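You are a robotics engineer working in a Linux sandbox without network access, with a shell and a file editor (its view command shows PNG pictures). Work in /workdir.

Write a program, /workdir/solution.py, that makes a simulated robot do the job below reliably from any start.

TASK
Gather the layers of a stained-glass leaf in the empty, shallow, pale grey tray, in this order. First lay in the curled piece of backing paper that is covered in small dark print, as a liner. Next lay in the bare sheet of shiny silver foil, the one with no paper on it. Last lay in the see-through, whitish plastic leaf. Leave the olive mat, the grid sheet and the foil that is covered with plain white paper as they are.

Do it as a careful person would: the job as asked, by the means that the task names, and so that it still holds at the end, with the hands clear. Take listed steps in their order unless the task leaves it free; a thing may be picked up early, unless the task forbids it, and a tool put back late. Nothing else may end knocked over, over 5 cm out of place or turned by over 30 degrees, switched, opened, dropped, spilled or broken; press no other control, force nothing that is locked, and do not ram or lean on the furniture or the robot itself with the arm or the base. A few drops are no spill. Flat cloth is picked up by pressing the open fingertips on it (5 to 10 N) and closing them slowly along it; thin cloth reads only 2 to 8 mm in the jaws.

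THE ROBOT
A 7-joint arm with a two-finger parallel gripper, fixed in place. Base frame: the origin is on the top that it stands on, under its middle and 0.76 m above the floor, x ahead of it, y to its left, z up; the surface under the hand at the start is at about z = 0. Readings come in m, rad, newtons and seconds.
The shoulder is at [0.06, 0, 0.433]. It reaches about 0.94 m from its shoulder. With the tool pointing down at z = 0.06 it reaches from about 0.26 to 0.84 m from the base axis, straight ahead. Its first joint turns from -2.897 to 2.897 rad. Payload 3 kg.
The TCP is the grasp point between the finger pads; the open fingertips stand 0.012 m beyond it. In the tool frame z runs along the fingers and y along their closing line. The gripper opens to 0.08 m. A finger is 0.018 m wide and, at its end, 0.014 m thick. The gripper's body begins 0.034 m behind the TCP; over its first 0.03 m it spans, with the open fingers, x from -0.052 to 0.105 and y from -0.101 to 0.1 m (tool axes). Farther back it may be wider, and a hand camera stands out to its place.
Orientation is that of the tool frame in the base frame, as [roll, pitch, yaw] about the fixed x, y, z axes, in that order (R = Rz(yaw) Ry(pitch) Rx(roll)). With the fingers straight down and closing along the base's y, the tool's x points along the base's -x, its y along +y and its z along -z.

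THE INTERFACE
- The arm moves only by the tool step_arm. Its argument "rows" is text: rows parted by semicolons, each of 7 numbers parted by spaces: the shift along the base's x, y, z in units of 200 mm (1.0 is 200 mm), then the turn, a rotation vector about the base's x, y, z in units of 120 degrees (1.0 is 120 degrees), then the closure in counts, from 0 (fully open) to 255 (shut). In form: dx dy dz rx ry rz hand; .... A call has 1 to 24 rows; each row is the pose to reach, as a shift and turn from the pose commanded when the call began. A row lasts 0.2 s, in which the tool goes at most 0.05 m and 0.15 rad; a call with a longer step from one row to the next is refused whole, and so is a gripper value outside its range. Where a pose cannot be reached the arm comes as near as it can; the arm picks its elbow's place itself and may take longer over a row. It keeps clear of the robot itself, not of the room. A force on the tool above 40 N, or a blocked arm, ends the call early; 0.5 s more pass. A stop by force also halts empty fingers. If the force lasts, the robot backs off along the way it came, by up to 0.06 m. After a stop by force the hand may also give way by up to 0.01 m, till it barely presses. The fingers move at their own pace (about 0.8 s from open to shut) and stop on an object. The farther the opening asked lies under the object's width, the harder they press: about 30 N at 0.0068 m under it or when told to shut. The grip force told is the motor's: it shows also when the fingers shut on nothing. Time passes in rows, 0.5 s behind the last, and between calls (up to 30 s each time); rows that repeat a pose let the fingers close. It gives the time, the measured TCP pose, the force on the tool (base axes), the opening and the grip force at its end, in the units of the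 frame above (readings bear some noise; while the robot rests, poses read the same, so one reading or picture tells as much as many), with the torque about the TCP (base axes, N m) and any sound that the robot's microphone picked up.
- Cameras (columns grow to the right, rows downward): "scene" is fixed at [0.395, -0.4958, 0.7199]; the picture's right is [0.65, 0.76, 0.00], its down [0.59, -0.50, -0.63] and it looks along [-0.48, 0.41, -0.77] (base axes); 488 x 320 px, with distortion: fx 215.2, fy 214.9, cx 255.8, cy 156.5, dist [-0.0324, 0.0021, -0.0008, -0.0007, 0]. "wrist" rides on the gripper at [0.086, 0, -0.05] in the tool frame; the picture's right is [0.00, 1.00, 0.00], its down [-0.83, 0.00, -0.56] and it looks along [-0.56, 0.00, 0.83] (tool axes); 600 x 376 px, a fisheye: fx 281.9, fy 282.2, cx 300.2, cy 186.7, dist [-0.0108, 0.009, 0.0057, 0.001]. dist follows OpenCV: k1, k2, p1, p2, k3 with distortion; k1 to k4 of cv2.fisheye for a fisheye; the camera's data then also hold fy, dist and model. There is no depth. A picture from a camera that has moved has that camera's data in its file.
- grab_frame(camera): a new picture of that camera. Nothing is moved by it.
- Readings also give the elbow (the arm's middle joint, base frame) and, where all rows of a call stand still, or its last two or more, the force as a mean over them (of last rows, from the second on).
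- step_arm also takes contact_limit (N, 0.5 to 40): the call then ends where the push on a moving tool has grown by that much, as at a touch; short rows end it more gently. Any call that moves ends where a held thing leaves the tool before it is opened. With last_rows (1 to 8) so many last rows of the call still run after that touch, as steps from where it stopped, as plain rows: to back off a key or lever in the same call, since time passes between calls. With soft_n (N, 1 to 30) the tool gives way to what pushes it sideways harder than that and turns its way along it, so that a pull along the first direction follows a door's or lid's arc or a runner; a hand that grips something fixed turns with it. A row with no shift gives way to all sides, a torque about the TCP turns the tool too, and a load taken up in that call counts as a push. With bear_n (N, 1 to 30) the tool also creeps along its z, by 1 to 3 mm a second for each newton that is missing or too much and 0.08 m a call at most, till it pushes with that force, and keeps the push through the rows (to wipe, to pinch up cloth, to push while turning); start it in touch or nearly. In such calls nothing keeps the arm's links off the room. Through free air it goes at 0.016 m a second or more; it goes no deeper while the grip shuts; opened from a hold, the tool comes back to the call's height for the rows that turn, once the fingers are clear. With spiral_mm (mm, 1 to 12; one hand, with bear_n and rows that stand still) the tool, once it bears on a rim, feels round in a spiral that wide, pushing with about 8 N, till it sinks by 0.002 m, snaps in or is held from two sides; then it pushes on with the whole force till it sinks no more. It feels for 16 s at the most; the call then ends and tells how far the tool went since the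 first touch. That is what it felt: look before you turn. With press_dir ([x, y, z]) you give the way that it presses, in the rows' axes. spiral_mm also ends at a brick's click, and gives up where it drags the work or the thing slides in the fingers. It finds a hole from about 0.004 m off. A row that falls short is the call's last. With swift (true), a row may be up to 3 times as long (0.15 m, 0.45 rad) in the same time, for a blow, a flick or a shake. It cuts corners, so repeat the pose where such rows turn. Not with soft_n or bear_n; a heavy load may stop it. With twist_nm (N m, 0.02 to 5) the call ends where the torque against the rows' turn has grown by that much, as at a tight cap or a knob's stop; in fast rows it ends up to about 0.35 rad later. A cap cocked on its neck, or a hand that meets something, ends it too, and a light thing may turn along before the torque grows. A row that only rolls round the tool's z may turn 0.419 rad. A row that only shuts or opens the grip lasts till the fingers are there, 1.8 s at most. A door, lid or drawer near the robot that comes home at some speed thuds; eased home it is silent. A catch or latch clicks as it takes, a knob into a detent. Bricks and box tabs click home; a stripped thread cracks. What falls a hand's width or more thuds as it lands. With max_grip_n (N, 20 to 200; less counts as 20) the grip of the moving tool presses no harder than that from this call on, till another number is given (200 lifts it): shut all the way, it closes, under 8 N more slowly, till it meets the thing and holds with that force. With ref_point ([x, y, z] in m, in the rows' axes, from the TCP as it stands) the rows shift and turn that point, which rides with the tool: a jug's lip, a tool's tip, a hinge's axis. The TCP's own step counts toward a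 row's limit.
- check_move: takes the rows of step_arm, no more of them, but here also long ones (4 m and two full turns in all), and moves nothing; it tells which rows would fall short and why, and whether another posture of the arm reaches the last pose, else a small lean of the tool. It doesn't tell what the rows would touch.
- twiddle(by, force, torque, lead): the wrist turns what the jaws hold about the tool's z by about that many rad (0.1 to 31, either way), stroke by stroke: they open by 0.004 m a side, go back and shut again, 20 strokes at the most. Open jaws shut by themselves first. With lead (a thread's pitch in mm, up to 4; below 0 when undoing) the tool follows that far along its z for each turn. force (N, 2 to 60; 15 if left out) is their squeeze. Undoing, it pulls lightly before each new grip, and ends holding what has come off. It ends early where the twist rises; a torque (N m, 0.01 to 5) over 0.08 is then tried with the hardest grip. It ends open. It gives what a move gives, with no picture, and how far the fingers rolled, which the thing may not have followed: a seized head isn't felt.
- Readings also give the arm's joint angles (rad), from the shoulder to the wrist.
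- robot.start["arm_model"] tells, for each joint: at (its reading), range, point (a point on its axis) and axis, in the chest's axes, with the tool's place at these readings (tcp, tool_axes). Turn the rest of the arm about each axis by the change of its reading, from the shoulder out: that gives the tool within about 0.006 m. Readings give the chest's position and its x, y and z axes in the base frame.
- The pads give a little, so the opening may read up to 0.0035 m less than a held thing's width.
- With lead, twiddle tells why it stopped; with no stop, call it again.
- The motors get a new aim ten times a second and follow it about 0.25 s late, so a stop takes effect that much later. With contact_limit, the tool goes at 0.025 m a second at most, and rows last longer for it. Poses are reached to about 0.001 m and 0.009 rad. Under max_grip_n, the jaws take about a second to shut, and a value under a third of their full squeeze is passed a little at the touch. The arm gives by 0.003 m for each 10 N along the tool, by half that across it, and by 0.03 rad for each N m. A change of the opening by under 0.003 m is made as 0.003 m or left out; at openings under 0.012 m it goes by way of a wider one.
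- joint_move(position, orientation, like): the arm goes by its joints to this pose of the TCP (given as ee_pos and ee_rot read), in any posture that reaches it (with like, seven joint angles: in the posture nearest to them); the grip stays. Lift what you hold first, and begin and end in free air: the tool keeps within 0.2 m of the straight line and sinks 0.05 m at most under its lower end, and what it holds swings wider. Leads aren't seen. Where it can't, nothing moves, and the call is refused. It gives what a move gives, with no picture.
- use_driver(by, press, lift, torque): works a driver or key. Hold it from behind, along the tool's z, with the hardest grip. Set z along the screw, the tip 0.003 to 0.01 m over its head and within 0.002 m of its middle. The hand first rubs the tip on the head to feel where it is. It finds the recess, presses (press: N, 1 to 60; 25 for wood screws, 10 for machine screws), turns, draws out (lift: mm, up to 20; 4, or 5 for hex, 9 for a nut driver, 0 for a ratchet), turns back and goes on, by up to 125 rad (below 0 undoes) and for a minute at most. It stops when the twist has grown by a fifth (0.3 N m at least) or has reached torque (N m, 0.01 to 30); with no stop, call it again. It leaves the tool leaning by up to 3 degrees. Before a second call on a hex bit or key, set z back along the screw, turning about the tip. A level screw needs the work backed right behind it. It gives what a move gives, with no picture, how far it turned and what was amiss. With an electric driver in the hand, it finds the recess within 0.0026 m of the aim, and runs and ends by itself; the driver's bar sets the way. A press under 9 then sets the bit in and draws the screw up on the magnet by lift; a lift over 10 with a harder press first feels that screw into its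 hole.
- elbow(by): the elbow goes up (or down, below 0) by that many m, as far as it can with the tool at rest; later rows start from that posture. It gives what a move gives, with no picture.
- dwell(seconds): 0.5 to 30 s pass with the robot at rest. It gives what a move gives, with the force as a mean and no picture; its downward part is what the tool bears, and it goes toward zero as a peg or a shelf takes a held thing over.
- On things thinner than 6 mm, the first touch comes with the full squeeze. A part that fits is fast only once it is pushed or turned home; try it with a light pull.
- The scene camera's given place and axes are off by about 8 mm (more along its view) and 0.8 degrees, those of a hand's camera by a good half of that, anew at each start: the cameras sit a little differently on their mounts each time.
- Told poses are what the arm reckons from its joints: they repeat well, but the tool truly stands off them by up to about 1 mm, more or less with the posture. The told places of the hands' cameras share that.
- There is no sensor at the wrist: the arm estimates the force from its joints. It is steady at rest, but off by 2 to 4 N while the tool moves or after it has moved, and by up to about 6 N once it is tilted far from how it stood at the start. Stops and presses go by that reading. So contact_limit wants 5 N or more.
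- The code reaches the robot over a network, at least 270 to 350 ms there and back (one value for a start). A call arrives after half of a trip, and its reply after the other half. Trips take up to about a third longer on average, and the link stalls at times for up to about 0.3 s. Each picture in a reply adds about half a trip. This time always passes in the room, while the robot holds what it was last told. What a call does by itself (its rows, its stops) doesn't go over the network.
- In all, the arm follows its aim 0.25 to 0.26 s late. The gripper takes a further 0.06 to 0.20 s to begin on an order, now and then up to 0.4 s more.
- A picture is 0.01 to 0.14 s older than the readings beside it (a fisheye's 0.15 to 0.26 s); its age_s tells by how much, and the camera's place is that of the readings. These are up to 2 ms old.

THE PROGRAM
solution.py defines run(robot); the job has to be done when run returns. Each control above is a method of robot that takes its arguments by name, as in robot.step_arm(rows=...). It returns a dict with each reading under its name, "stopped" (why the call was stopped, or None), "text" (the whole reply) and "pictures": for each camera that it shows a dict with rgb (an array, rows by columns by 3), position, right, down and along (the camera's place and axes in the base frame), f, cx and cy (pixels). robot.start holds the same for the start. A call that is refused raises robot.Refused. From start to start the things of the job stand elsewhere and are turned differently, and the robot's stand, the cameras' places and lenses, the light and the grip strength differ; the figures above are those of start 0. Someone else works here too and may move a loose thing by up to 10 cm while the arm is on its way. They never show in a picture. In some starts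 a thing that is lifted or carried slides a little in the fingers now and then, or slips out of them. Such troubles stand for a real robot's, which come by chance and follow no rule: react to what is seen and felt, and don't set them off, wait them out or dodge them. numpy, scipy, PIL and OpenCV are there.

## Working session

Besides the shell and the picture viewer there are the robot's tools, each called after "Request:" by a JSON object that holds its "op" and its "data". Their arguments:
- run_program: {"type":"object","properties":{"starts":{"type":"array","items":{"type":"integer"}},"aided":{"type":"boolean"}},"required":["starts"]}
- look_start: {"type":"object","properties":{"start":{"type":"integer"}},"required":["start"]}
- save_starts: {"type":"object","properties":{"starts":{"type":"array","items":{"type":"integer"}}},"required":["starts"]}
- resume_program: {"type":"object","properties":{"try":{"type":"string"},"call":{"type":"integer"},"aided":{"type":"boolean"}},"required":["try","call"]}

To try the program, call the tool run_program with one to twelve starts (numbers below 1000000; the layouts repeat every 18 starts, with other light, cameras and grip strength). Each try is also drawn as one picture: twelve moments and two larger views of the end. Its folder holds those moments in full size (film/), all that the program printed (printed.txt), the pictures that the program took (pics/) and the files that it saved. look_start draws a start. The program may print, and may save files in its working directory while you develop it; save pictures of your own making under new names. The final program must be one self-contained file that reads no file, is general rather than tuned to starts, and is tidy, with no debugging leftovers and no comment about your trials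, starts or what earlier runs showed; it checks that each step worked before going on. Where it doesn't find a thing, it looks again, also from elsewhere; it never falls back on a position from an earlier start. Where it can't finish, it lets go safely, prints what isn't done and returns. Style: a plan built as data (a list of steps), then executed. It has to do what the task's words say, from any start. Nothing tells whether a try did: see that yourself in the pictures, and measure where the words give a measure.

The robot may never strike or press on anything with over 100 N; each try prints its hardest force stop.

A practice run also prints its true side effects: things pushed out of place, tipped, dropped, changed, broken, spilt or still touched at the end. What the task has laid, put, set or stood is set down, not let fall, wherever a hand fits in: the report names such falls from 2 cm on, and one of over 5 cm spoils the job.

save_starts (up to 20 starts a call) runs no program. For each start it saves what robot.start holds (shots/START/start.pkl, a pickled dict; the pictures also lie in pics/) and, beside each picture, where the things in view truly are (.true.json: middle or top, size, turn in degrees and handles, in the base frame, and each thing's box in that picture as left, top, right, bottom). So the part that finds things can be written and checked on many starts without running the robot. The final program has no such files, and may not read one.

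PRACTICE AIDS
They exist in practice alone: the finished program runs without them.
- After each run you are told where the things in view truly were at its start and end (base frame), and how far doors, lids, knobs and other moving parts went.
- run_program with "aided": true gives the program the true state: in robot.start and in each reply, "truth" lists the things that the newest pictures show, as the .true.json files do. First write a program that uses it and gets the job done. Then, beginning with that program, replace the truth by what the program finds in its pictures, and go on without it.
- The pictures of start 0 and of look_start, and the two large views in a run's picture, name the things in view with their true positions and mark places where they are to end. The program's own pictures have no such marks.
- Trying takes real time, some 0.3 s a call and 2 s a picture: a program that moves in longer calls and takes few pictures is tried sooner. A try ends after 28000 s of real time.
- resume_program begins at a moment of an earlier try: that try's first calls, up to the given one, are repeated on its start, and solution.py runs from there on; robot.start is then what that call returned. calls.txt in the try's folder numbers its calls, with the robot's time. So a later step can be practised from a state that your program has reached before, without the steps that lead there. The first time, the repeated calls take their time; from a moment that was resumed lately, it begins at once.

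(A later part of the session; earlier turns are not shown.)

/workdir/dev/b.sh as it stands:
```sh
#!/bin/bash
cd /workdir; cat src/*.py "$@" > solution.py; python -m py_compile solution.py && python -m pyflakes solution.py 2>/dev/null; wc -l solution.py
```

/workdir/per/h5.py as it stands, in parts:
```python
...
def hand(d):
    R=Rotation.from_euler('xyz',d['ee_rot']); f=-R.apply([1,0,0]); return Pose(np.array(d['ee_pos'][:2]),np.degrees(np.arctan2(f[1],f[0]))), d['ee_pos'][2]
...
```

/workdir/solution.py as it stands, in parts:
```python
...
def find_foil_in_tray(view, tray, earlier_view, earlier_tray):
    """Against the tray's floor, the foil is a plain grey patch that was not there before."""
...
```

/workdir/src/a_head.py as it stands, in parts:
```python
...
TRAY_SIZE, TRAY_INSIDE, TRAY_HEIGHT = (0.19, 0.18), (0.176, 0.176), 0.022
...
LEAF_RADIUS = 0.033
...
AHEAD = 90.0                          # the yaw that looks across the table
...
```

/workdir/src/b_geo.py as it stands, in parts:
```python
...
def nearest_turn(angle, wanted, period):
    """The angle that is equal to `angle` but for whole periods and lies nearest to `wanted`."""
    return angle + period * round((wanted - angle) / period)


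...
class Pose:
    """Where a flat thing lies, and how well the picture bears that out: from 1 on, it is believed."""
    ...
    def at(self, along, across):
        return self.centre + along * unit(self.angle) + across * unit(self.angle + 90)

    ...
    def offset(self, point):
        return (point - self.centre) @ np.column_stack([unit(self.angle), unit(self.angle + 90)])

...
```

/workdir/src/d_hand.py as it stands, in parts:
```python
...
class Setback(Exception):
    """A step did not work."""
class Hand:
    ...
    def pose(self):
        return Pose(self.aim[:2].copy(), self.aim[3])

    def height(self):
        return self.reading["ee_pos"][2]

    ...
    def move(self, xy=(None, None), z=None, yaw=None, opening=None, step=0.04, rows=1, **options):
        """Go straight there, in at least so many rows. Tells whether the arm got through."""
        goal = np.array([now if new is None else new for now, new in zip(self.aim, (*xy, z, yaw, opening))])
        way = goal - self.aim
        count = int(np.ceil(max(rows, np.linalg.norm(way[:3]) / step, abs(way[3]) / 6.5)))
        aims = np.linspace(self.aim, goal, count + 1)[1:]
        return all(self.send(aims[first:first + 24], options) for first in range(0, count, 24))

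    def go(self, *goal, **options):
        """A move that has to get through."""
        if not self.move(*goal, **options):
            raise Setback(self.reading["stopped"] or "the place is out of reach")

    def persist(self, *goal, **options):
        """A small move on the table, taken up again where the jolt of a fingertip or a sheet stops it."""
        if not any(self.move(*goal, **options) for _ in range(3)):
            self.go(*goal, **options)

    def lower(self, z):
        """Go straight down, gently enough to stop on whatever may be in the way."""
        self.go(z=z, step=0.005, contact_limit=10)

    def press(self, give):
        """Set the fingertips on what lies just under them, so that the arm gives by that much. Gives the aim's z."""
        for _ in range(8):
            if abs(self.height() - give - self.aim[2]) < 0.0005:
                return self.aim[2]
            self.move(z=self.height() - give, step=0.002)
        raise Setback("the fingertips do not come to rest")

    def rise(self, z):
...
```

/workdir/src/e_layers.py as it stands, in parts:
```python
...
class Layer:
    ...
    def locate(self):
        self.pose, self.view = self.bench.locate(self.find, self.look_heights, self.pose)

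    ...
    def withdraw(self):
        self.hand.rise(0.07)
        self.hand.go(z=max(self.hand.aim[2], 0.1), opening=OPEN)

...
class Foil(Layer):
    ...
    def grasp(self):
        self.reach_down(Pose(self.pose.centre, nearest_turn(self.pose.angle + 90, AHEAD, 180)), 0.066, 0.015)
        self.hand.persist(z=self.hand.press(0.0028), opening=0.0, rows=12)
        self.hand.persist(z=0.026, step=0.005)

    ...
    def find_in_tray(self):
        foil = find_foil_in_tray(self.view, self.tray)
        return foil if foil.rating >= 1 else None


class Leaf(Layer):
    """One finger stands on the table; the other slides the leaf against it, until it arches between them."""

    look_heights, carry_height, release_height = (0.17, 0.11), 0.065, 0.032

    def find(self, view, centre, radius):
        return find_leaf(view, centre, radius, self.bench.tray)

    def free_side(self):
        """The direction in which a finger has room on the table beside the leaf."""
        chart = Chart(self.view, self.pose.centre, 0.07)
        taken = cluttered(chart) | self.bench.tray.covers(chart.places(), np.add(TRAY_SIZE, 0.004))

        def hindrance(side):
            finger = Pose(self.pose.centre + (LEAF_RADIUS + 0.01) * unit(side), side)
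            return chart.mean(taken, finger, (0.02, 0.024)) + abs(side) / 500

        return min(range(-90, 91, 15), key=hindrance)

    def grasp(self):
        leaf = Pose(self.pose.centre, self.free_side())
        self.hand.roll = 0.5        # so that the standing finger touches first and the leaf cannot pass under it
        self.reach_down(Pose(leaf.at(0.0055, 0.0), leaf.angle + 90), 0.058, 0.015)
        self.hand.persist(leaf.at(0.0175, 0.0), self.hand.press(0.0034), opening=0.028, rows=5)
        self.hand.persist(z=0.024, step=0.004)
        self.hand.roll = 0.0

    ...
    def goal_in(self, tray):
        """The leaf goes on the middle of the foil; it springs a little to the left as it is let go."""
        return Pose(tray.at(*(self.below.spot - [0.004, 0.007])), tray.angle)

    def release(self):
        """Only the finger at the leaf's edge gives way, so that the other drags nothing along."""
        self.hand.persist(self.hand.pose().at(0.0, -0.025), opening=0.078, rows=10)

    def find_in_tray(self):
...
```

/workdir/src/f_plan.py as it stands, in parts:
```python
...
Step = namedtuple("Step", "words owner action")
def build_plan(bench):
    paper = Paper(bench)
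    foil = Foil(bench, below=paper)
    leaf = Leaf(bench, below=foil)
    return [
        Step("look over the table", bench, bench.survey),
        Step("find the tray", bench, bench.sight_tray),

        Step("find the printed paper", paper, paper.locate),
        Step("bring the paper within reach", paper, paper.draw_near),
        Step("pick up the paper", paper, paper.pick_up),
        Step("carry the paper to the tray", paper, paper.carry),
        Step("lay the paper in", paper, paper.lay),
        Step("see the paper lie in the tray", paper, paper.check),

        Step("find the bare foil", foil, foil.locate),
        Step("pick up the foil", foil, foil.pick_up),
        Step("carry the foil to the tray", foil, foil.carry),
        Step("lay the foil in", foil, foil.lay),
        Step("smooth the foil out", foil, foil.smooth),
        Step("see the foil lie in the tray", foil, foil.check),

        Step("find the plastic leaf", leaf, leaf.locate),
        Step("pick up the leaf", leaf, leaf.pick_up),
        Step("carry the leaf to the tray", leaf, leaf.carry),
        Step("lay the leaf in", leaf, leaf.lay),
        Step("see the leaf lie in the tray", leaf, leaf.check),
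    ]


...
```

```bash
cd /workdir; python - <<'E'
p='src/d_hand.py'; s=open(p).read()
s=s.replace('''        """Go straight down, gently enough to stop on whatever may be in the way."""
        self.go(z=z, step=0.005, contact_limit=10)
''','''        """Go straight down, gently enough to stop on whatever may be in the way. A late touch is eased off."""
        if self.move(z=z, step=0.005, contact_limit=10):
            return
        if self.height() > z + 0.004:
            raise Setback(self.reading["stopped"] or "the place is out of reach")
        self.go(z=self.height() + 0.001)
''')
s=s.replace('''        """Set the fingertips on what lies just under them, so that the arm gives by that much. Gives the aim's z."""
        for _ in range(8):
            if abs(self.height() - give - self.aim[2]) < 0.0005:
                return self.aim[2]
            self.move(z=self.height() - give, step=0.002)
        raise Setback("the fingertips do not come to rest")
''','''        """Set the fingertips on what lies just under them, so that the arm gives by that much."""
        for _ in range(8):
            if abs(self.height() - give - self.aim[2]) < 0.0005:
                return
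            self.move(z=self.height() - give, step=0.002)
        raise Setback("the fingertips do not come to rest")

    def stroke(self, give, *goal, **options):
        """Move with the fingertips pressed on a sheet, pressing anew where a jolt stops the arm."""
        for _ in range(4):
            self.press(give)
            if self.move(*goal, **options):
                return
        raise Setback("the fingertips do not slide")
''')
open(p,'w').write(s)
p='src/e_layers.py'; s=open(p).read()
s=s.replace('''        self.hand.persist(z=self.hand.press(0.0028), opening=0.0, rows=12)
''','''        self.hand.stroke(0.0028, opening=0.0, rows=12)
''')
s=s.replace('''        foil = find_foil_in_tray(self.view, self.tray)
''','''        foil = find_foil_in_tray(self.view, self.tray, self.below.view, self.below.tray)
''')
s=s.replace('''        self.hand.persist(leaf.at(0.0175, 0.0), self.hand.press(0.0034), opening=0.028, rows=5)
''','''        self.hand.stroke(0.0034, leaf.at(0.0175, 0.0), opening=0.028, rows=5)
''')
s=s.replace('''(0.17, 0.11), 0.065, 0.032''','''(0.17, 0.11), 0.065, 0.036''')
s=s.replace('''    def free_side(self):''','''    def draw_clear(self):
        """Where the leaf lies against the tray, draw it away under the fingertips."""
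        tray, half = self.bench.tray, np.divide(TRAY_SIZE, 2)
        away = self.pose.centre - tray.at(*np.clip(tray.offset(self.pose.centre), -half, half))
        gap = np.linalg.norm(away) - LEAF_RADIUS
        if gap > 0.006:
            return
        leaf = Pose(self.pose.centre, np.degrees(np.arctan2(away[1], away[0])))
        self.hand.go(leaf.at(0.008, 0.0), 0.06, nearest_turn(leaf.angle, AHEAD, 180), 0.014)
        self.hand.lower(0.015)
        self.hand.stroke(0.0015, leaf.at(0.022 - gap, 0.0), step=0.004)
        self.withdraw()
        self.locate()

    def free_side(self):''')
s=s.replace('''        """The leaf goes on the middle of the foil; it springs a little to the left as it is let go."""
        return Pose(tray.at(*(self.below.spot - [0.004, 0.007])), tray.angle)
''','''        """The leaf goes on the middle of the foil."""
        return Pose(tray.at(*self.below.spot), tray.angle)
''')
s=s.replace('''        """Only the finger at the leaf's edge gives way, so that the other drags nothing along."""
        self.hand.persist(self.hand.pose().at(0.0, -0.025), opening=0.078, rows=10)
''','''        """Lay the leaf down about its hanging edge; then only the finger at its other edge gives way."""
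        self.hand.persist(self.hand.pose().at(0.0, -0.01), 0.022, step=0.003)
        self.hand.persist(self.hand.pose().at(0.0, -0.0125), opening=0.053, rows=8)
''')
open(p,'w').write(s)
p='src/f_plan.py'; s=open(p).read()
s=s.replace('''        Step("pick up the leaf"''','''        Step("draw the leaf clear of the tray", leaf, leaf.draw_clear),
        Step("pick up the leaf"''')
open(p,'w').write(s)
E
dev/b.sh dev/spy.py
```

```text
994 solution.py
```

Request:
{"op": "run_program", "data": {"starts": [126,129,132,116,117,118,119,120]}}

```text
start 126: the program ran to its end; ended at 199 s after 119 calls; force stops 1, the hardest at 40 N; side effects: none; picture: runs/022_start126/film.png
truly, at the start (base frame, m): printed backing paper middle [0.298, 0.165, 0.004], its own corners [[0.289, 0.118, 0.01], [0.357, 0.119, 0.001], [0.356, 0.213, 0.0], [0.287, 0.212, 0.01]], 77% lying open; marker tray middle [0.209, 0.519, 0.011], turned 175.0 degrees; flat foil piece middle [0.58, 0.1, 0.0], its own corners [[0.514, 0.045, 0.0], [0.653, 0.055, 0.0], [0.646, 0.155, 0.0], [0.507, 0.145, 0.0]], 100% lying open; uncolored acetate leaf middle [0.135, 0.402, 0.0], its own corners [[0.101, 0.393, 0.0], [0.145, 0.367, 0.0], [0.164, 0.41, 0.0], [0.127, 0.436, 0.0]], 100% lying open; marker middle [0.384, 0.274, 0.008], turned 5.0 degrees; brush tip cap middle [0.41, 0.263, 0.008], turned 176.0 degrees; marker middle [0.413, 0.308, 0.008], turned 176.0 degrees; brush tip cap middle [0.377, 0.229, 0.008], turned -23.0 degrees; fine tip cap middle [0.397, 0.35, 0.008], turned 28.0 degrees; marker middle [0.449, 0.31, 0.007], turned 9.0 degrees; brush tip cap middle [0.457, 0.265, 0.007], turned 9.0 degrees; fine tip cap middle [0.419, 0.385, 0.007], turned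 176.0 degrees; marker middle [0.475, 0.261, 0.007], turned -176.0 degrees; fine tip cap middle [0.47, 0.338, 0.007], turned -176.0 degrees; fine tip cap middle [0.437, 0.386, 0.007], turned 9.0 degrees; bone folder middle [0.263, 0.39, 0.003], turned 8.0 degrees
truly, at the end (base frame, m): printed backing paper middle [0.212, 0.502, 0.007], its own corners [[0.256, 0.468, 0.004], [0.262, 0.559, 0.004], [0.168, 0.565, 0.004], [0.168, 0.496, 0.004]], 77% lying open; marker tray middle [0.209, 0.519, 0.011], turned 175.0 degrees; flat foil piece middle [0.205, 0.542, 0.009], its own corners [[0.138, 0.5, 0.025], [0.266, 0.484, 0.007], [0.277, 0.583, 0.008], [0.143, 0.597, 0.017]], 100% lying open; uncolored acetate leaf middle [0.211, 0.544, 0.008], its own corners [[0.186, 0.52, 0.007], [0.235, 0.518, 0.006], [0.233, 0.564, 0.008], [0.188, 0.569, 0.005]], 100% lying open; bone folder middle [0.263, 0.39, 0.003], turned 8.0 degrees; pen pot middle [0.05, 0.585, 0.049], turned 0.0 degrees; lid middle [0.39, 0.59, 0.066], turned 0.0 degrees; bead jar middle [0.39, 0.59, 0.034], turned 0.0 degrees; alcohol spray bottle trigger middle [0.469, 0.59, 0.18], turned to -0.0 degrees (shut 0.0, open 20.0); fine tip cap middle [0.419, 0.385, 0.007], turned 176.0 degrees; fine tip cap middle [0.397, 0.35, 0.008], turned 64.0 degrees; glue bottle middle [-0.05, 0.6, 0.088], turned 0.0 degrees; fine tip cap middle [0.437, 0.386, 0.007], turned 9.0 degrees; marker middle [0.413, 0.308, 0.008], turned 176.0 degrees; alcohol spray bottle middle [0.5, 0.59, 0.112], turned 0.0 degrees; marker middle [0.384, 0.274, 0.008], turned 40.0 degrees
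truly, parts that move: alcohol spray bottle trigger turns from 0 (shut) to 20 (open) degrees: -0 at the start, -0 to -0 on the way, -0 at the end
The paper, the foil and the leaf lie in the tray.

start 129: the program ran to its end; ended at 216 s after 120 calls; force stops 4, the hardest at 40 N; side effects: none; picture: runs/022_start129/film.png
truly, at the start (base frame, m): printed backing paper middle [0.298, 0.165, 0.004], its own corners [[0.289, 0.118, 0.01], [0.357, 0.119, 0.001], [0.356, 0.213, 0.0], [0.287, 0.212, 0.01]], 77% lying open; marker tray middle [0.207, 0.527, 0.011], turned -175.0 degrees; flat foil piece middle [0.58, 0.1, 0.0], its own corners [[0.514, 0.045, 0.0], [0.653, 0.055, 0.0], [0.646, 0.155, 0.0], [0.507, 0.145, 0.0]], 100% lying open; uncolored acetate leaf middle [0.135, 0.402, 0.0], its own corners [[0.101, 0.393, 0.0], [0.145, 0.367, 0.0], [0.164, 0.41, 0.0], [0.127, 0.436, 0.0]], 100% lying open; bone folder middle [0.263, 0.39, 0.003], turned 8.0 degrees; lid middle [0.39, 0.59, 0.066], turned 0.0 degrees; alcohol spray bottle trigger middle [0.469, 0.59, 0.18], turned to -0.0 degrees (shut 0.0, open 20.0); bead jar middle [0.39, 0.59, 0.034], turned 0.0 degrees; pen pot middle [0.05, 0.585, 0.049], turned 0.0 degrees; fine tip cap middle [0.397, 0.35, 0.008], turned 28.0 degrees; fine tip cap middle [0.419, 0.385, 0.007], turned 176.0 degrees; fine tip cap middle [0.437, 0.386, 0.007], turned 9.0 degrees; marker middle [0.413, 0.308, 0.008], turned 176.0 degrees; marker middle [0.384, 0.274, 0.008], turned 5.0 degrees; alcohol spray bottle middle [0.5, 0.59, 0.112], turned 0.0 degrees; marker middle [0.449, 0.31, 0.007], turned 9.0 degrees
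truly, at the end (base frame, m): printed backing paper middle [0.202, 0.51, 0.007], its own corners [[0.255, 0.492, 0.005], [0.234, 0.58, 0.004], [0.142, 0.558, 0.004], [0.162, 0.492, 0.004]], 78% lying open; marker tray middle [0.209, 0.525, 0.011], turned -174.0 degrees; flat foil piece middle [0.194, 0.549, 0.009], its own corners [[0.143, 0.486, 0.016], [0.27, 0.517, 0.014], [0.246, 0.613, 0.009], [0.119, 0.58, 0.021]], 100% lying open; uncolored acetate leaf middle [0.201, 0.554, 0.008], its own corners [[0.166, 0.56, 0.007], [0.195, 0.518, 0.008], [0.23, 0.549, 0.007], [0.207, 0.588, 0.007]], 100% lying open; bone folder middle [0.263, 0.39, 0.003], turned 8.0 degrees; pen pot middle [0.05, 0.585, 0.049], turned 0.0 degrees; lid middle [0.39, 0.59, 0.066], turned 0.0 degrees; bead jar middle [0.39, 0.59, 0.034], turned 0.0 degrees; alcohol spray bottle trigger middle [0.469, 0.59, 0.18], turned to -0.0 degrees (shut 0.0, open 20.0); glue bottle middle [-0.05, 0.6, 0.088], turned 0.0 degrees; fine tip cap middle [0.419, 0.385, 0.007], turned 176.0 degrees; fine tip cap middle [0.396, 0.35, 0.008], turned 101.0 degrees; fine tip cap middle [0.437, 0.386, 0.007], turned 9.0 degrees; alcohol spray bottle middle [0.5, 0.59, 0.112], turned 0.0 degrees; marker middle [0.413, 0.308, 0.008], turned 176.0 degrees; marker middle [0.384, 0.274, 0.008], turned 168.0 degrees
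truly, parts that move: alcohol spray bottle trigger turns from 0 (shut) to 20 (open) degrees: -0 at the start, -0 to -0 on the way, -0 at the end
The paper, the foil and the leaf lie in the tray.

start 132: the program ran to its end; ended at 205 s after 115 calls; force stops 0; side effects: none; picture: runs/022_start132/film.png
truly, at the start (base frame, m): printed backing paper middle [0.298, 0.165, 0.004], its own corners [[0.289, 0.118, 0.01], [0.357, 0.119, 0.001], [0.356, 0.213, 0.0], [0.287, 0.212, 0.01]], 77% lying open; marker tray middle [0.232, 0.519, 0.011], turned 9.0 degrees; flat foil piece middle [0.58, 0.1, 0.0], its own corners [[0.514, 0.045, 0.0], [0.653, 0.055, 0.0], [0.646, 0.155, 0.0], [0.507, 0.145, 0.0]], 100% lying open; uncolored acetate leaf middle [0.135, 0.402, 0.0], its own corners [[0.101, 0.393, 0.0], [0.145, 0.367, 0.0], [0.164, 0.41, 0.0], [0.127, 0.436, 0.0]], 100% lying open; glue bottle middle [-0.05, 0.6, 0.088], turned 0.0 degrees; glue stick middle [-0.12, 0.61, 0.049], turned 0.0 degrees; embossing folder cover middle [-0.3, 0.422, 0.049], turned to -0.0 degrees (shut 0.0, open 99.0); press bed middle [-0.3, 0.425, 0.04], slid to 0.0 (shut 0.0, open 0.23); pencil middle [-0.07, 0.4, 0.004], turned 80.0 degrees; tape dispenser middle [-0.27, 0.595, 0.036], turned 0.0 degrees; eraser middle [-0.12, 0.285, 0.006], turned 15.0 degrees; pen pot middle [0.05, 0.585, 0.049], turned 0.0 degrees; press roller middle [-0.415, 0.425, 0.071], turned to 0.0 degrees (shut 0.0, open 360.0); press crank middle [-0.415, 0.299, 0.103], turned to 0.0 degrees (shut 0.0, open 360.0); embossing press middle [-0.415, 0.425, 0.059], turned 0.0 degrees; stapler arm middle [-0.479, 0.6, 0.041], turned to -0.0 degrees (shut 0.0, open 9.0)
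truly, at the end (base frame, m): printed backing paper middle [0.22, 0.504, 0.007], its own corners [[0.271, 0.487, 0.004], [0.253, 0.573, 0.004], [0.161, 0.552, 0.004], [0.18, 0.486, 0.004]], 78% lying open; marker tray middle [0.234, 0.521, 0.011], turned 9.0 degrees; flat foil piece middle [0.221, 0.542, 0.008], its own corners [[0.163, 0.484, 0.014], [0.294, 0.502, 0.012], [0.279, 0.6, 0.011], [0.149, 0.581, 0.017]], 100% lying open; uncolored acetate leaf middle [0.229, 0.544, 0.008], its own corners [[0.199, 0.527, 0.009], [0.247, 0.512, 0.008], [0.255, 0.558, 0.006], [0.213, 0.574, 0.009]], 100% lying open; lid middle [0.39, 0.59, 0.066], turned 0.0 degrees; bone folder middle [0.263, 0.39, 0.003], turned 8.0 degrees; bead jar middle [0.39, 0.59, 0.034], turned 0.0 degrees; pen pot middle [0.05, 0.585, 0.049], turned 0.0 degrees; alcohol spray bottle trigger middle [0.469, 0.59, 0.18], turned to -0.0 degrees (shut 0.0, open 20.0); fine tip cap middle [0.419, 0.385, 0.007], turned 176.0 degrees; fine tip cap middle [0.396, 0.35, 0.008], turned 83.0 degrees; fine tip cap middle [0.437, 0.386, 0.007], turned 9.0 degrees; alcohol spray bottle middle [0.5, 0.59, 0.112], turned 0.0 degrees; marker middle [0.413, 0.308, 0.008], turned 176.0 degrees; marker middle [0.384, 0.274, 0.008], turned 89.0 degrees; glue bottle middle [-0.05, 0.6, 0.088], turned 0.0 degrees
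truly, parts that move: embossing folder cover turns from 0 (shut) to 99 (open) degrees: -0 at the start, -0 to -0 on the way, -0 at the end; press bed slides from 0 (shut) to 230 (open) mm: 0 at the start, 0 to 0 on the way, 0 at the end; press roller turns from 0 (shut) to 360 (open) degrees: 0 at the start, 0 to 0 on the way, 0 at the end; press crank turns from 0 (shut) to 360 (open) degrees: 0 at the start, 0 to 0 on the way, 0 at the end; stapler arm turns from 0 (shut) to 9 (open) degrees: -0 at the start, -0 to -0 on the way, -0 at the end; alcohol spray bottle trigger turns from 0 (shut) to 20 (open) degrees: -0 at the start, -0 to -0 on the way, -0 at the end
The paper, the foil and the leaf lie in the tray.

start 116: the program ran to its end; ended at 197 s after 115 calls; force stops 0; side effects: none; picture: runs/022_start116/film.png
truly, at the start (base frame, m): printed backing paper middle [0.298, 0.165, 0.004], its own corners [[0.289, 0.118, 0.01], [0.357, 0.119, 0.001], [0.356, 0.213, 0.0], [0.287, 0.212, 0.01]], 77% lying open; marker tray middle [0.204, 0.536, 0.011], turned 96.0 degrees; flat foil piece middle [0.58, 0.1, 0.0], its own corners [[0.514, 0.045, 0.0], [0.653, 0.055, 0.0], [0.646, 0.155, 0.0], [0.507, 0.145, 0.0]], 100% lying open; uncolored acetate leaf middle [0.135, 0.402, 0.0], its own corners [[0.101, 0.393, 0.0], [0.145, 0.367, 0.0], [0.164, 0.41, 0.0], [0.127, 0.436, 0.0]], 100% lying open; pen pot middle [0.05, 0.585, 0.049], turned 0.0 degrees; glue bottle middle [-0.05, 0.6, 0.088], turned 0.0 degrees; glue stick middle [-0.12, 0.61, 0.049], turned 0.0 degrees; pencil middle [-0.07, 0.4, 0.004], turned 80.0 degrees; bone folder middle [0.263, 0.39, 0.003], turned 8.0 degrees; lid middle [0.39, 0.59, 0.066], turned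 0.0 degrees; eraser middle [-0.12, 0.285, 0.006], turned 15.0 degrees; bead jar middle [0.39, 0.59, 0.034], turned 0.0 degrees; alcohol spray bottle trigger middle [0.469, 0.59, 0.18], turned to -0.0 degrees (shut 0.0, open 20.0); grid paper sheet middle [0.198, 0.2, 0.0], its own corners [[-0.018, 0.06, 0.0], [0.414, 0.06, 0.0], [0.414, 0.34, 0.0], [-0.018, 0.34, 0.0]], 100% lying open; white backing paper middle [0.191, 0.195, 0.003], its own corners [[0.13, 0.134, 0.001], [0.221, 0.18, 0.018], [0.257, 0.255, 0.007], [0.11, 0.222, 0.001]], 95% lying open; crinkled foil piece middle [0.186, 0.184, 0.002], its own corners [[0.131, 0.123, 0.0], [0.243, 0.15, 0.004], [0.239, 0.244, 0.004], [0.115, 0.216, 0.001]], 100% lying open
truly, at the end (base frame, m): printed backing paper middle [0.191, 0.518, 0.007], its own corners [[0.244, 0.499, 0.004], [0.221, 0.588, 0.004], [0.13, 0.564, 0.004], [0.152, 0.498, 0.004]], 78% lying open; marker tray middle [0.205, 0.535, 0.011], turned 97.0 degrees; flat foil piece middle [0.193, 0.556, 0.01], its own corners [[0.143, 0.496, 0.021], [0.266, 0.52, 0.018], [0.248, 0.617, 0.015], [0.118, 0.59, 0.012]], 100% lying open; uncolored acetate leaf middle [0.194, 0.561, 0.009], its own corners [[0.16, 0.566, 0.007], [0.189, 0.525, 0.01], [0.224, 0.557, 0.008], [0.2, 0.595, 0.008]], 100% lying open; pen pot middle [0.05, 0.585, 0.049], turned 0.0 degrees; lid middle [0.39, 0.59, 0.066], turned 0.0 degrees; bone folder middle [0.263, 0.39, 0.003], turned 8.0 degrees; bead jar middle [0.39, 0.59, 0.034], turned 0.0 degrees; alcohol spray bottle trigger middle [0.469, 0.59, 0.18], turned to -0.0 degrees (shut 0.0, open 20.0); glue bottle middle [-0.05, 0.6, 0.088], turned 0.0 degrees; fine tip cap middle [0.419, 0.385, 0.007], turned 176.0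 degrees; fine tip cap middle [0.397, 0.35, 0.008], turned -73.0 degrees; fine tip cap middle [0.437, 0.386, 0.007], turned 9.0 degrees; alcohol spray bottle middle [0.5, 0.59, 0.112], turned 0.0 degrees; marker middle [0.413, 0.308, 0.008], turned 176.0 degrees; marker middle [0.384, 0.274, 0.008], turned -88.0 degrees
truly, parts that move: alcohol spray bottle trigger turns from 0 (shut) to 20 (open) degrees: -0 at the start, -0 to -0 on the way, -0 at the end; heat tool switch turns from -12 (shut) to 12 (open) degrees: -12 at the start, -12 to -12 on the way, -12 at the end
The paper, the foil and the leaf lie in the tray.

start 117: the program ran to its end; ended at 189 s after 102 calls; force stops 1, the hardest at 40 N; side effects: none; picture: runs/022_start117/film.png
truly, at the start (base frame, m): printed backing paper middle [0.298, 0.165, 0.004], its own corners [[0.289, 0.118, 0.01], [0.357, 0.119, 0.001], [0.356, 0.213, 0.0], [0.287, 0.212, 0.01]], 77% lying open; marker tray middle [0.237, 0.525, 0.011], turned 166.0 degrees; flat foil piece middle [0.58, 0.1, 0.0], its own corners [[0.514, 0.045, 0.0], [0.653, 0.055, 0.0], [0.646, 0.155, 0.0], [0.507, 0.145, 0.0]], 100% lying open; uncolored acetate leaf middle [0.135, 0.402, 0.0], its own corners [[0.101, 0.393, 0.0], [0.145, 0.367, 0.0], [0.164, 0.41, 0.0], [0.127, 0.436, 0.0]], 100% lying open; card with a powdered leaf middle [0.585, 0.275, 0.0], its own corners [[0.635, 0.199, 0.0], [0.64, 0.347, 0.0], [0.535, 0.351, 0.0], [0.53, 0.203, 0.0]], 100% lying open; heat tool switch middle [0.758, 0.329, 0.047], turned to -12.0 degrees (shut -12.0, open 12.0); sponge middle [0.575, 0.435, 0.016]; marker middle [0.475, 0.261, 0.007], turned -176.0 degrees; fine tip cap middle [0.47, 0.338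, 0.007], turned -176.0 degrees; brush tip cap middle [0.457, 0.265, 0.007], turned 9.0 degrees; brush tip cap middle [0.478, 0.216, 0.007], turned -176.0 degrees; heat tool middle [0.761, 0.346, 0.025], turned -100.0 degrees; marker middle [0.449, 0.31, 0.007], turned 9.0 degrees; fine tip cap middle [0.437, 0.386, 0.007], turned 9.0 degrees; marker middle [0.413, 0.308, 0.008], turned 176.0 degrees; brush tip cap middle [0.41, 0.263, 0.008], turned 176.0 degrees
truly, at the end (base frame, m): printed backing paper middle [0.229, 0.512, 0.007], its own corners [[0.271, 0.481, 0.004], [0.285, 0.563, 0.004], [0.192, 0.579, 0.004], [0.185, 0.51, 0.005]], 78% lying open; marker tray middle [0.237, 0.525, 0.011], turned 166.0 degrees; flat foil piece middle [0.237, 0.549, 0.008], its own corners [[0.163, 0.515, 0.017], [0.293, 0.486, 0.008], [0.314, 0.583, 0.009], [0.181, 0.611, 0.011]], 100% lying open; uncolored acetate leaf middle [0.24, 0.553, 0.008], its own corners [[0.207, 0.562, 0.006], [0.232, 0.518, 0.01], [0.269, 0.545, 0.005], [0.25, 0.586, 0.008]], 100% lying open; lid middle [0.39, 0.59, 0.066], turned 0.0 degrees; bone folder middle [0.263, 0.39, 0.003], turned 8.0 degrees; bead jar middle [0.39, 0.59, 0.034], turned 0.0 degrees; pen pot middle [0.05, 0.585, 0.049], turned 0.0 degrees; alcohol spray bottle trigger middle [0.469, 0.59, 0.18], turned to -0.0 degrees (shut 0.0, open 20.0); fine tip cap middle [0.419, 0.385, 0.007], turned 176.0 degrees; fine tip cap middle [0.397, 0.35, 0.008], turned 77.0 degrees; fine tip cap middle [0.437, 0.386, 0.007], turned 9.0 degrees; alcohol spray bottle middle [0.5, 0.59, 0.112], turned 0.0 degrees; marker middle [0.413, 0.308, 0.008], turned 176.0 degrees; marker middle [0.384, 0.274, 0.008], turned 63.0 degrees;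 glue bottle middle [-0.05, 0.6, 0.088], turned 0.0 degrees
truly, parts that move: heat tool switch turns from -12 (shut) to 12 (open) degrees: -12 at the start, -12 to -12 on the way, -12 at the end; alcohol spray bottle trigger turns from 0 (shut) to 20 (open) degrees: -0 at the start, -0 to -0 on the way, -0 at the end
The paper, the foil and the leaf lie in the tray.

start 118: the program ran to its end; ended at 235 s after 153 calls; force stops 0; side effects: none; picture: runs/022_start118/film.png
truly, at the start (base frame, m): printed backing paper middle [0.298, 0.165, 0.004], its own corners [[0.289, 0.118, 0.01], [0.357, 0.119, 0.001], [0.356, 0.213, 0.0], [0.287, 0.212, 0.01]], 77% lying open; marker tray middle [0.243, 0.528, 0.011], turned -88.0 degrees; flat foil piece middle [0.58, 0.1, 0.0], its own corners [[0.514, 0.045, 0.0], [0.653, 0.055, 0.0], [0.646, 0.155, 0.0], [0.507, 0.145, 0.0]], 100% lying open; uncolored acetate leaf middle [0.135, 0.402, 0.0], its own corners [[0.101, 0.393, 0.0], [0.145, 0.367, 0.0], [0.164, 0.41, 0.0], [0.127, 0.436, 0.0]], 100% lying open; alcohol spray bottle trigger middle [0.469, 0.59, 0.18], turned to -0.0 degrees (shut 0.0, open 20.0); lid middle [0.39, 0.59, 0.066], turned 0.0 degrees; pen pot middle [0.05, 0.585, 0.049], turned 0.0 degrees; bone folder middle [0.263, 0.39, 0.003], turned 8.0 degrees; bead jar middle [0.39, 0.59, 0.034], turned 0.0 degrees; glue bottle middle [-0.05, 0.6, 0.088], turned 0.0 degrees; fine tip cap middle [0.397, 0.35, 0.008], turned 28.0 degrees; fine tip cap middle [0.419, 0.385, 0.007], turned 176.0 degrees; alcohol spray bottle middle [0.5, 0.59, 0.112], turned 0.0 degrees; fine tip cap middle [0.437, 0.386, 0.007], turned 9.0 degrees; marker middle [0.413, 0.308, 0.008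], turned 176.0 degrees; marker middle [0.384, 0.274, 0.008], turned 5.0 degrees
truly, at the end (base frame, m): printed backing paper middle [0.242, 0.515, 0.007], its own corners [[0.288, 0.484, 0.005], [0.29, 0.574, 0.004], [0.196, 0.576, 0.004], [0.199, 0.507, 0.004]], 78% lying open; marker tray middle [0.243, 0.528, 0.011], turned -88.0 degrees; flat foil piece middle [0.242, 0.551, 0.013], its own corners [[0.177, 0.51, 0.036], [0.307, 0.503, 0.018], [0.309, 0.599, 0.011], [0.19, 0.596, 0.041]], 93% lying open; uncolored acetate leaf middle [0.254, 0.554, 0.008], its own corners [[0.222, 0.541, 0.006], [0.268, 0.521, 0.008], [0.281, 0.565, 0.006], [0.242, 0.586, 0.009]], 100% lying open; lid middle [0.39, 0.59, 0.066], turned 0.0 degrees; bone folder middle [0.263, 0.39, 0.003], turned 8.0 degrees; bead jar middle [0.39, 0.59, 0.034], turned 0.0 degrees; alcohol spray bottle trigger middle [0.469, 0.59, 0.18], turned to -0.0 degrees (shut 0.0, open 20.0); pen pot middle [0.05, 0.585, 0.049], turned 0.0 degrees; fine tip cap middle [0.419, 0.385, 0.007], turned 176.0 degrees; fine tip cap middle [0.397, 0.35, 0.008], turned -107.0 degrees; fine tip cap middle [0.437, 0.386, 0.007], turned 9.0 degrees; alcohol spray bottle middle [0.5, 0.59, 0.112], turned 0.0 degrees; marker middle [0.413, 0.308, 0.008], turned 176.0 degrees; marker middle [0.384, 0.274, 0.008], turned -102.0 degrees; glue bottle middle [-0.05, 0.6, 0.088], turned 0.0 degrees
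truly, parts that move: alcohol spray bottle trigger turns from 0 (shut) to 20 (open) degrees: -0 at the start, -0 to -0 on the way, -0 at the end
Could not pick up the leaf: it did not come along
Could not carry the leaf to the tray: it does not show in the hand
The paper, the foil and the leaf lie in the tray.

start 119: the program ran to its end; ended at 204 s after 116 calls; force stops 0; side effects: none; picture: runs/022_start119/film.png
truly, at the start (base frame, m): printed backing paper middle [0.298, 0.165, 0.004], its own corners [[0.289, 0.118, 0.01], [0.357, 0.119, 0.001], [0.356, 0.213, 0.0], [0.287, 0.212, 0.01]], 77% lying open; marker tray middle [0.225, 0.525, 0.011], turned 102.0 degrees; flat foil piece middle [0.58, 0.1, 0.0], its own corners [[0.514, 0.045, 0.0], [0.653, 0.055, 0.0], [0.646, 0.155, 0.0], [0.507, 0.145, 0.0]], 100% lying open; uncolored acetate leaf middle [0.135, 0.402, 0.0], its own corners [[0.101, 0.393, 0.0], [0.145, 0.367, 0.0], [0.164, 0.41, 0.0], [0.127, 0.436, 0.0]], 100% lying open; glue bottle middle [-0.05, 0.6, 0.088], turned 0.0 degrees; pen pot middle [0.05, 0.585, 0.049], turned 0.0 degrees; glue stick middle [-0.12, 0.61, 0.049], turned 0.0 degrees; pencil middle [-0.07, 0.4, 0.004], turned 80.0 degrees; eraser middle [-0.12, 0.285, 0.006], turned 15.0 degrees; embossing folder cover middle [-0.3, 0.422, 0.049], turned to -0.0 degrees (shut 0.0, open 99.0); press bed middle [-0.3, 0.425, 0.04], slid to 0.0 (shut 0.0, open 0.23); tape dispenser middle [-0.27, 0.595, 0.036], turned 0.0 degrees; bone folder middle [0.263, 0.39, 0.003], turned 8.0 degrees; white backing paper middle [0.191, 0.195, 0.003], its own corners [[0.13, 0.134, 0.001], [0.221, 0.18, 0.018], [0.257, 0.255, 0.007], [0.11, 0.222, 0.001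]], 95% lying open; grid paper sheet middle [0.198, 0.2, 0.0], its own corners [[-0.018, 0.06, 0.0], [0.414, 0.06, 0.0], [0.414, 0.34, 0.0], [-0.018, 0.34, 0.0]], 100% lying open; cream card middle [-0.105, 0.14, 0.0], its own corners [[-0.05, 0.068, 0.0], [-0.055, 0.216, 0.0], [-0.16, 0.212, 0.0], [-0.155, 0.064, 0.0]], 100% lying open
truly, at the end (base frame, m): printed backing paper middle [0.226, 0.511, 0.007], its own corners [[0.281, 0.501, 0.004], [0.246, 0.584, 0.004], [0.159, 0.547, 0.004], [0.19, 0.486, 0.004]], 78% lying open; marker tray middle [0.23, 0.527, 0.011], turned 104.0 degrees; flat foil piece middle [0.212, 0.547, 0.008], its own corners [[0.167, 0.484, 0.02], [0.29, 0.519, 0.012], [0.262, 0.614, 0.007], [0.136, 0.575, 0.013]], 100% lying open; uncolored acetate leaf middle [0.22, 0.551, 0.008], its own corners [[0.19, 0.535, 0.009], [0.237, 0.519, 0.008], [0.247, 0.565, 0.006], [0.205, 0.582, 0.008]], 100% lying open; lid middle [0.39, 0.59, 0.066], turned 0.0 degrees; bone folder middle [0.263, 0.39, 0.003], turned 8.0 degrees; bead jar middle [0.39, 0.59, 0.034], turned 0.0 degrees; pen pot middle [0.05, 0.585, 0.049], turned 0.0 degrees; alcohol spray bottle trigger middle [0.469, 0.59, 0.18], turned to -0.0 degrees (shut 0.0, open 20.0); fine tip cap middle [0.419, 0.385, 0.007], turned 176.0 degrees; fine tip cap middle [0.397, 0.35, 0.008], turned -135.0 degrees; fine tip cap middle [0.437, 0.386, 0.007], turned 9.0 degrees; alcohol spray bottle middle [0.5, 0.59, 0.112], turned 0.0 degrees; glue bottle middle [-0.05, 0.6, 0.088], turned 0.0 degrees; marker middle [0.413, 0.308, 0.008], turned 176.0 degrees; marker middle [0.384, 0.274, 0.008], turned -119.0 degrees
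truly, parts that move: embossing folder cover turns from 0 (shut) to 99 (open) degrees: -0 at the start, -0 to -0 on the way, -0 at the end; press bed slides from 0 (shut) to 230 (open) mm: 0 at the start, 0 to 0 on the way, 0 at the end; alcohol spray bottle trigger turns from 0 (shut) to 20 (open) degrees: -0 at the start, -0 to -0 on the way, -0 at the end; heat tool switch turns from -12 (shut) to 12 (open) degrees: -12 at the start, -12 to -12 on the way, -12 at the end
The paper, the foil and the leaf lie in the tray.

start 120: the program ran to its end; ended at 214 s after 119 calls; force stops 1, the hardest at 40 N; side effects: none; picture: runs/022_start120/film.png
truly, at the start (base frame, m): printed backing paper middle [0.298, 0.165, 0.004], its own corners [[0.289, 0.118, 0.01], [0.357, 0.119, 0.001], [0.356, 0.213, 0.0], [0.287, 0.212, 0.01]], 77% lying open; marker tray middle [0.236, 0.533, 0.011], turned -91.0 degrees; flat foil piece middle [0.58, 0.1, 0.0], its own corners [[0.514, 0.045, 0.0], [0.653, 0.055, 0.0], [0.646, 0.155, 0.0], [0.507, 0.145, 0.0]], 100% lying open; uncolored acetate leaf middle [0.135, 0.402, 0.0], its own corners [[0.101, 0.393, 0.0], [0.145, 0.367, 0.0], [0.164, 0.41, 0.0], [0.127, 0.436, 0.0]], 100% lying open; pen pot middle [0.05, 0.585, 0.049], turned 0.0 degrees; pencil middle [-0.07, 0.4, 0.004], turned 80.0 degrees; glue bottle middle [-0.05, 0.6, 0.088], turned 0.0 degrees; bone folder middle [0.263, 0.39, 0.003], turned 8.0 degrees; glue stick middle [-0.12, 0.61, 0.049], turned 0.0 degrees; eraser middle [-0.12, 0.285, 0.006], turned 15.0 degrees; white backing paper middle [0.191, 0.195, 0.003], its own corners [[0.13, 0.134, 0.001], [0.221, 0.18, 0.018], [0.257, 0.255, 0.007], [0.11, 0.222, 0.001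]], 95% lying open; grid paper sheet middle [0.198, 0.2, 0.0], its own corners [[-0.018, 0.06, 0.0], [0.414, 0.06, 0.0], [0.414, 0.34, 0.0], [-0.018, 0.34, 0.0]], 100% lying open; crinkled foil piece middle [0.186, 0.184, 0.002], its own corners [[0.131, 0.123, 0.0], [0.243, 0.15, 0.004], [0.239, 0.244, 0.004], [0.115, 0.216, 0.001]], 100% lying open; silicone mat middle [0.233, 0.167, 0.001], its own corners [[0.184, 0.074, 0.001], [0.326, 0.118, 0.001], [0.283, 0.26, 0.001], [0.14, 0.216, 0.001]], 100% lying open; cream card middle [-0.105, 0.14, 0.0], its own corners [[-0.05, 0.068, 0.0], [-0.055, 0.216, 0.0], [-0.16, 0.212, 0.0], [-0.155, 0.064, 0.0]], 100% lying open; embossing folder cover middle [-0.3, 0.422, 0.049], turned to -0.0 degrees (shut 0.0, open 99.0)
truly, at the end (base frame, m): printed backing paper middle [0.226, 0.521, 0.007], its own corners [[0.273, 0.5, 0.004], [0.268, 0.584, 0.004], [0.174, 0.577, 0.004], [0.183, 0.509, 0.005]], 78% lying open; marker tray middle [0.236, 0.533, 0.011], turned -91.0 degrees; flat foil piece middle [0.222, 0.559, 0.008], its own corners [[0.162, 0.509, 0.024], [0.291, 0.512, 0.009], [0.287, 0.611, 0.009], [0.152, 0.605, 0.014]], 100% lying open; uncolored acetate leaf middle [0.23, 0.563, 0.008], its own corners [[0.196, 0.563, 0.007], [0.231, 0.527, 0.01], [0.26, 0.563, 0.005], [0.231, 0.598, 0.008]], 100% lying open; lid middle [0.39, 0.59, 0.066], turned 0.0 degrees; bone folder middle [0.263, 0.39, 0.003], turned 8.0 degrees; bead jar middle [0.39, 0.59, 0.034], turned 0.0 degrees; pen pot middle [0.05, 0.585, 0.049], turned 0.0 degrees; alcohol spray bottle trigger middle [0.469, 0.59, 0.18], turned to -0.0 degrees (shut 0.0, open 20.0); fine tip cap middle [0.419, 0.385, 0.007], turned 176.0 degrees; fine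 tip cap middle [0.396, 0.35, 0.008], turned 84.0 degrees; fine tip cap middle [0.437, 0.386, 0.007], turned 9.0 degrees; alcohol spray bottle middle [0.5, 0.59, 0.112], turned 0.0 degrees; marker middle [0.413, 0.308, 0.008], turned 176.0 degrees; glue bottle middle [-0.05, 0.6, 0.088], turned 0.0 degrees; marker middle [0.384, 0.274, 0.008], turned 95.0 degrees
truly, parts that move: embossing folder cover turns from 0 (shut) to 99 (open) degrees: -0 at the start, -0 to -0 on the way, -0 at the end; alcohol spray bottle trigger turns from 0 (shut) to 20 (open) degrees: -0 at the start, -0 to -0 on the way, -0 at the end
Could not pick up the leaf: stopped in row 1: the held thing left the tool; the commanded pose is now the measured one
The paper, the foil and the leaf lie in the tray.
```

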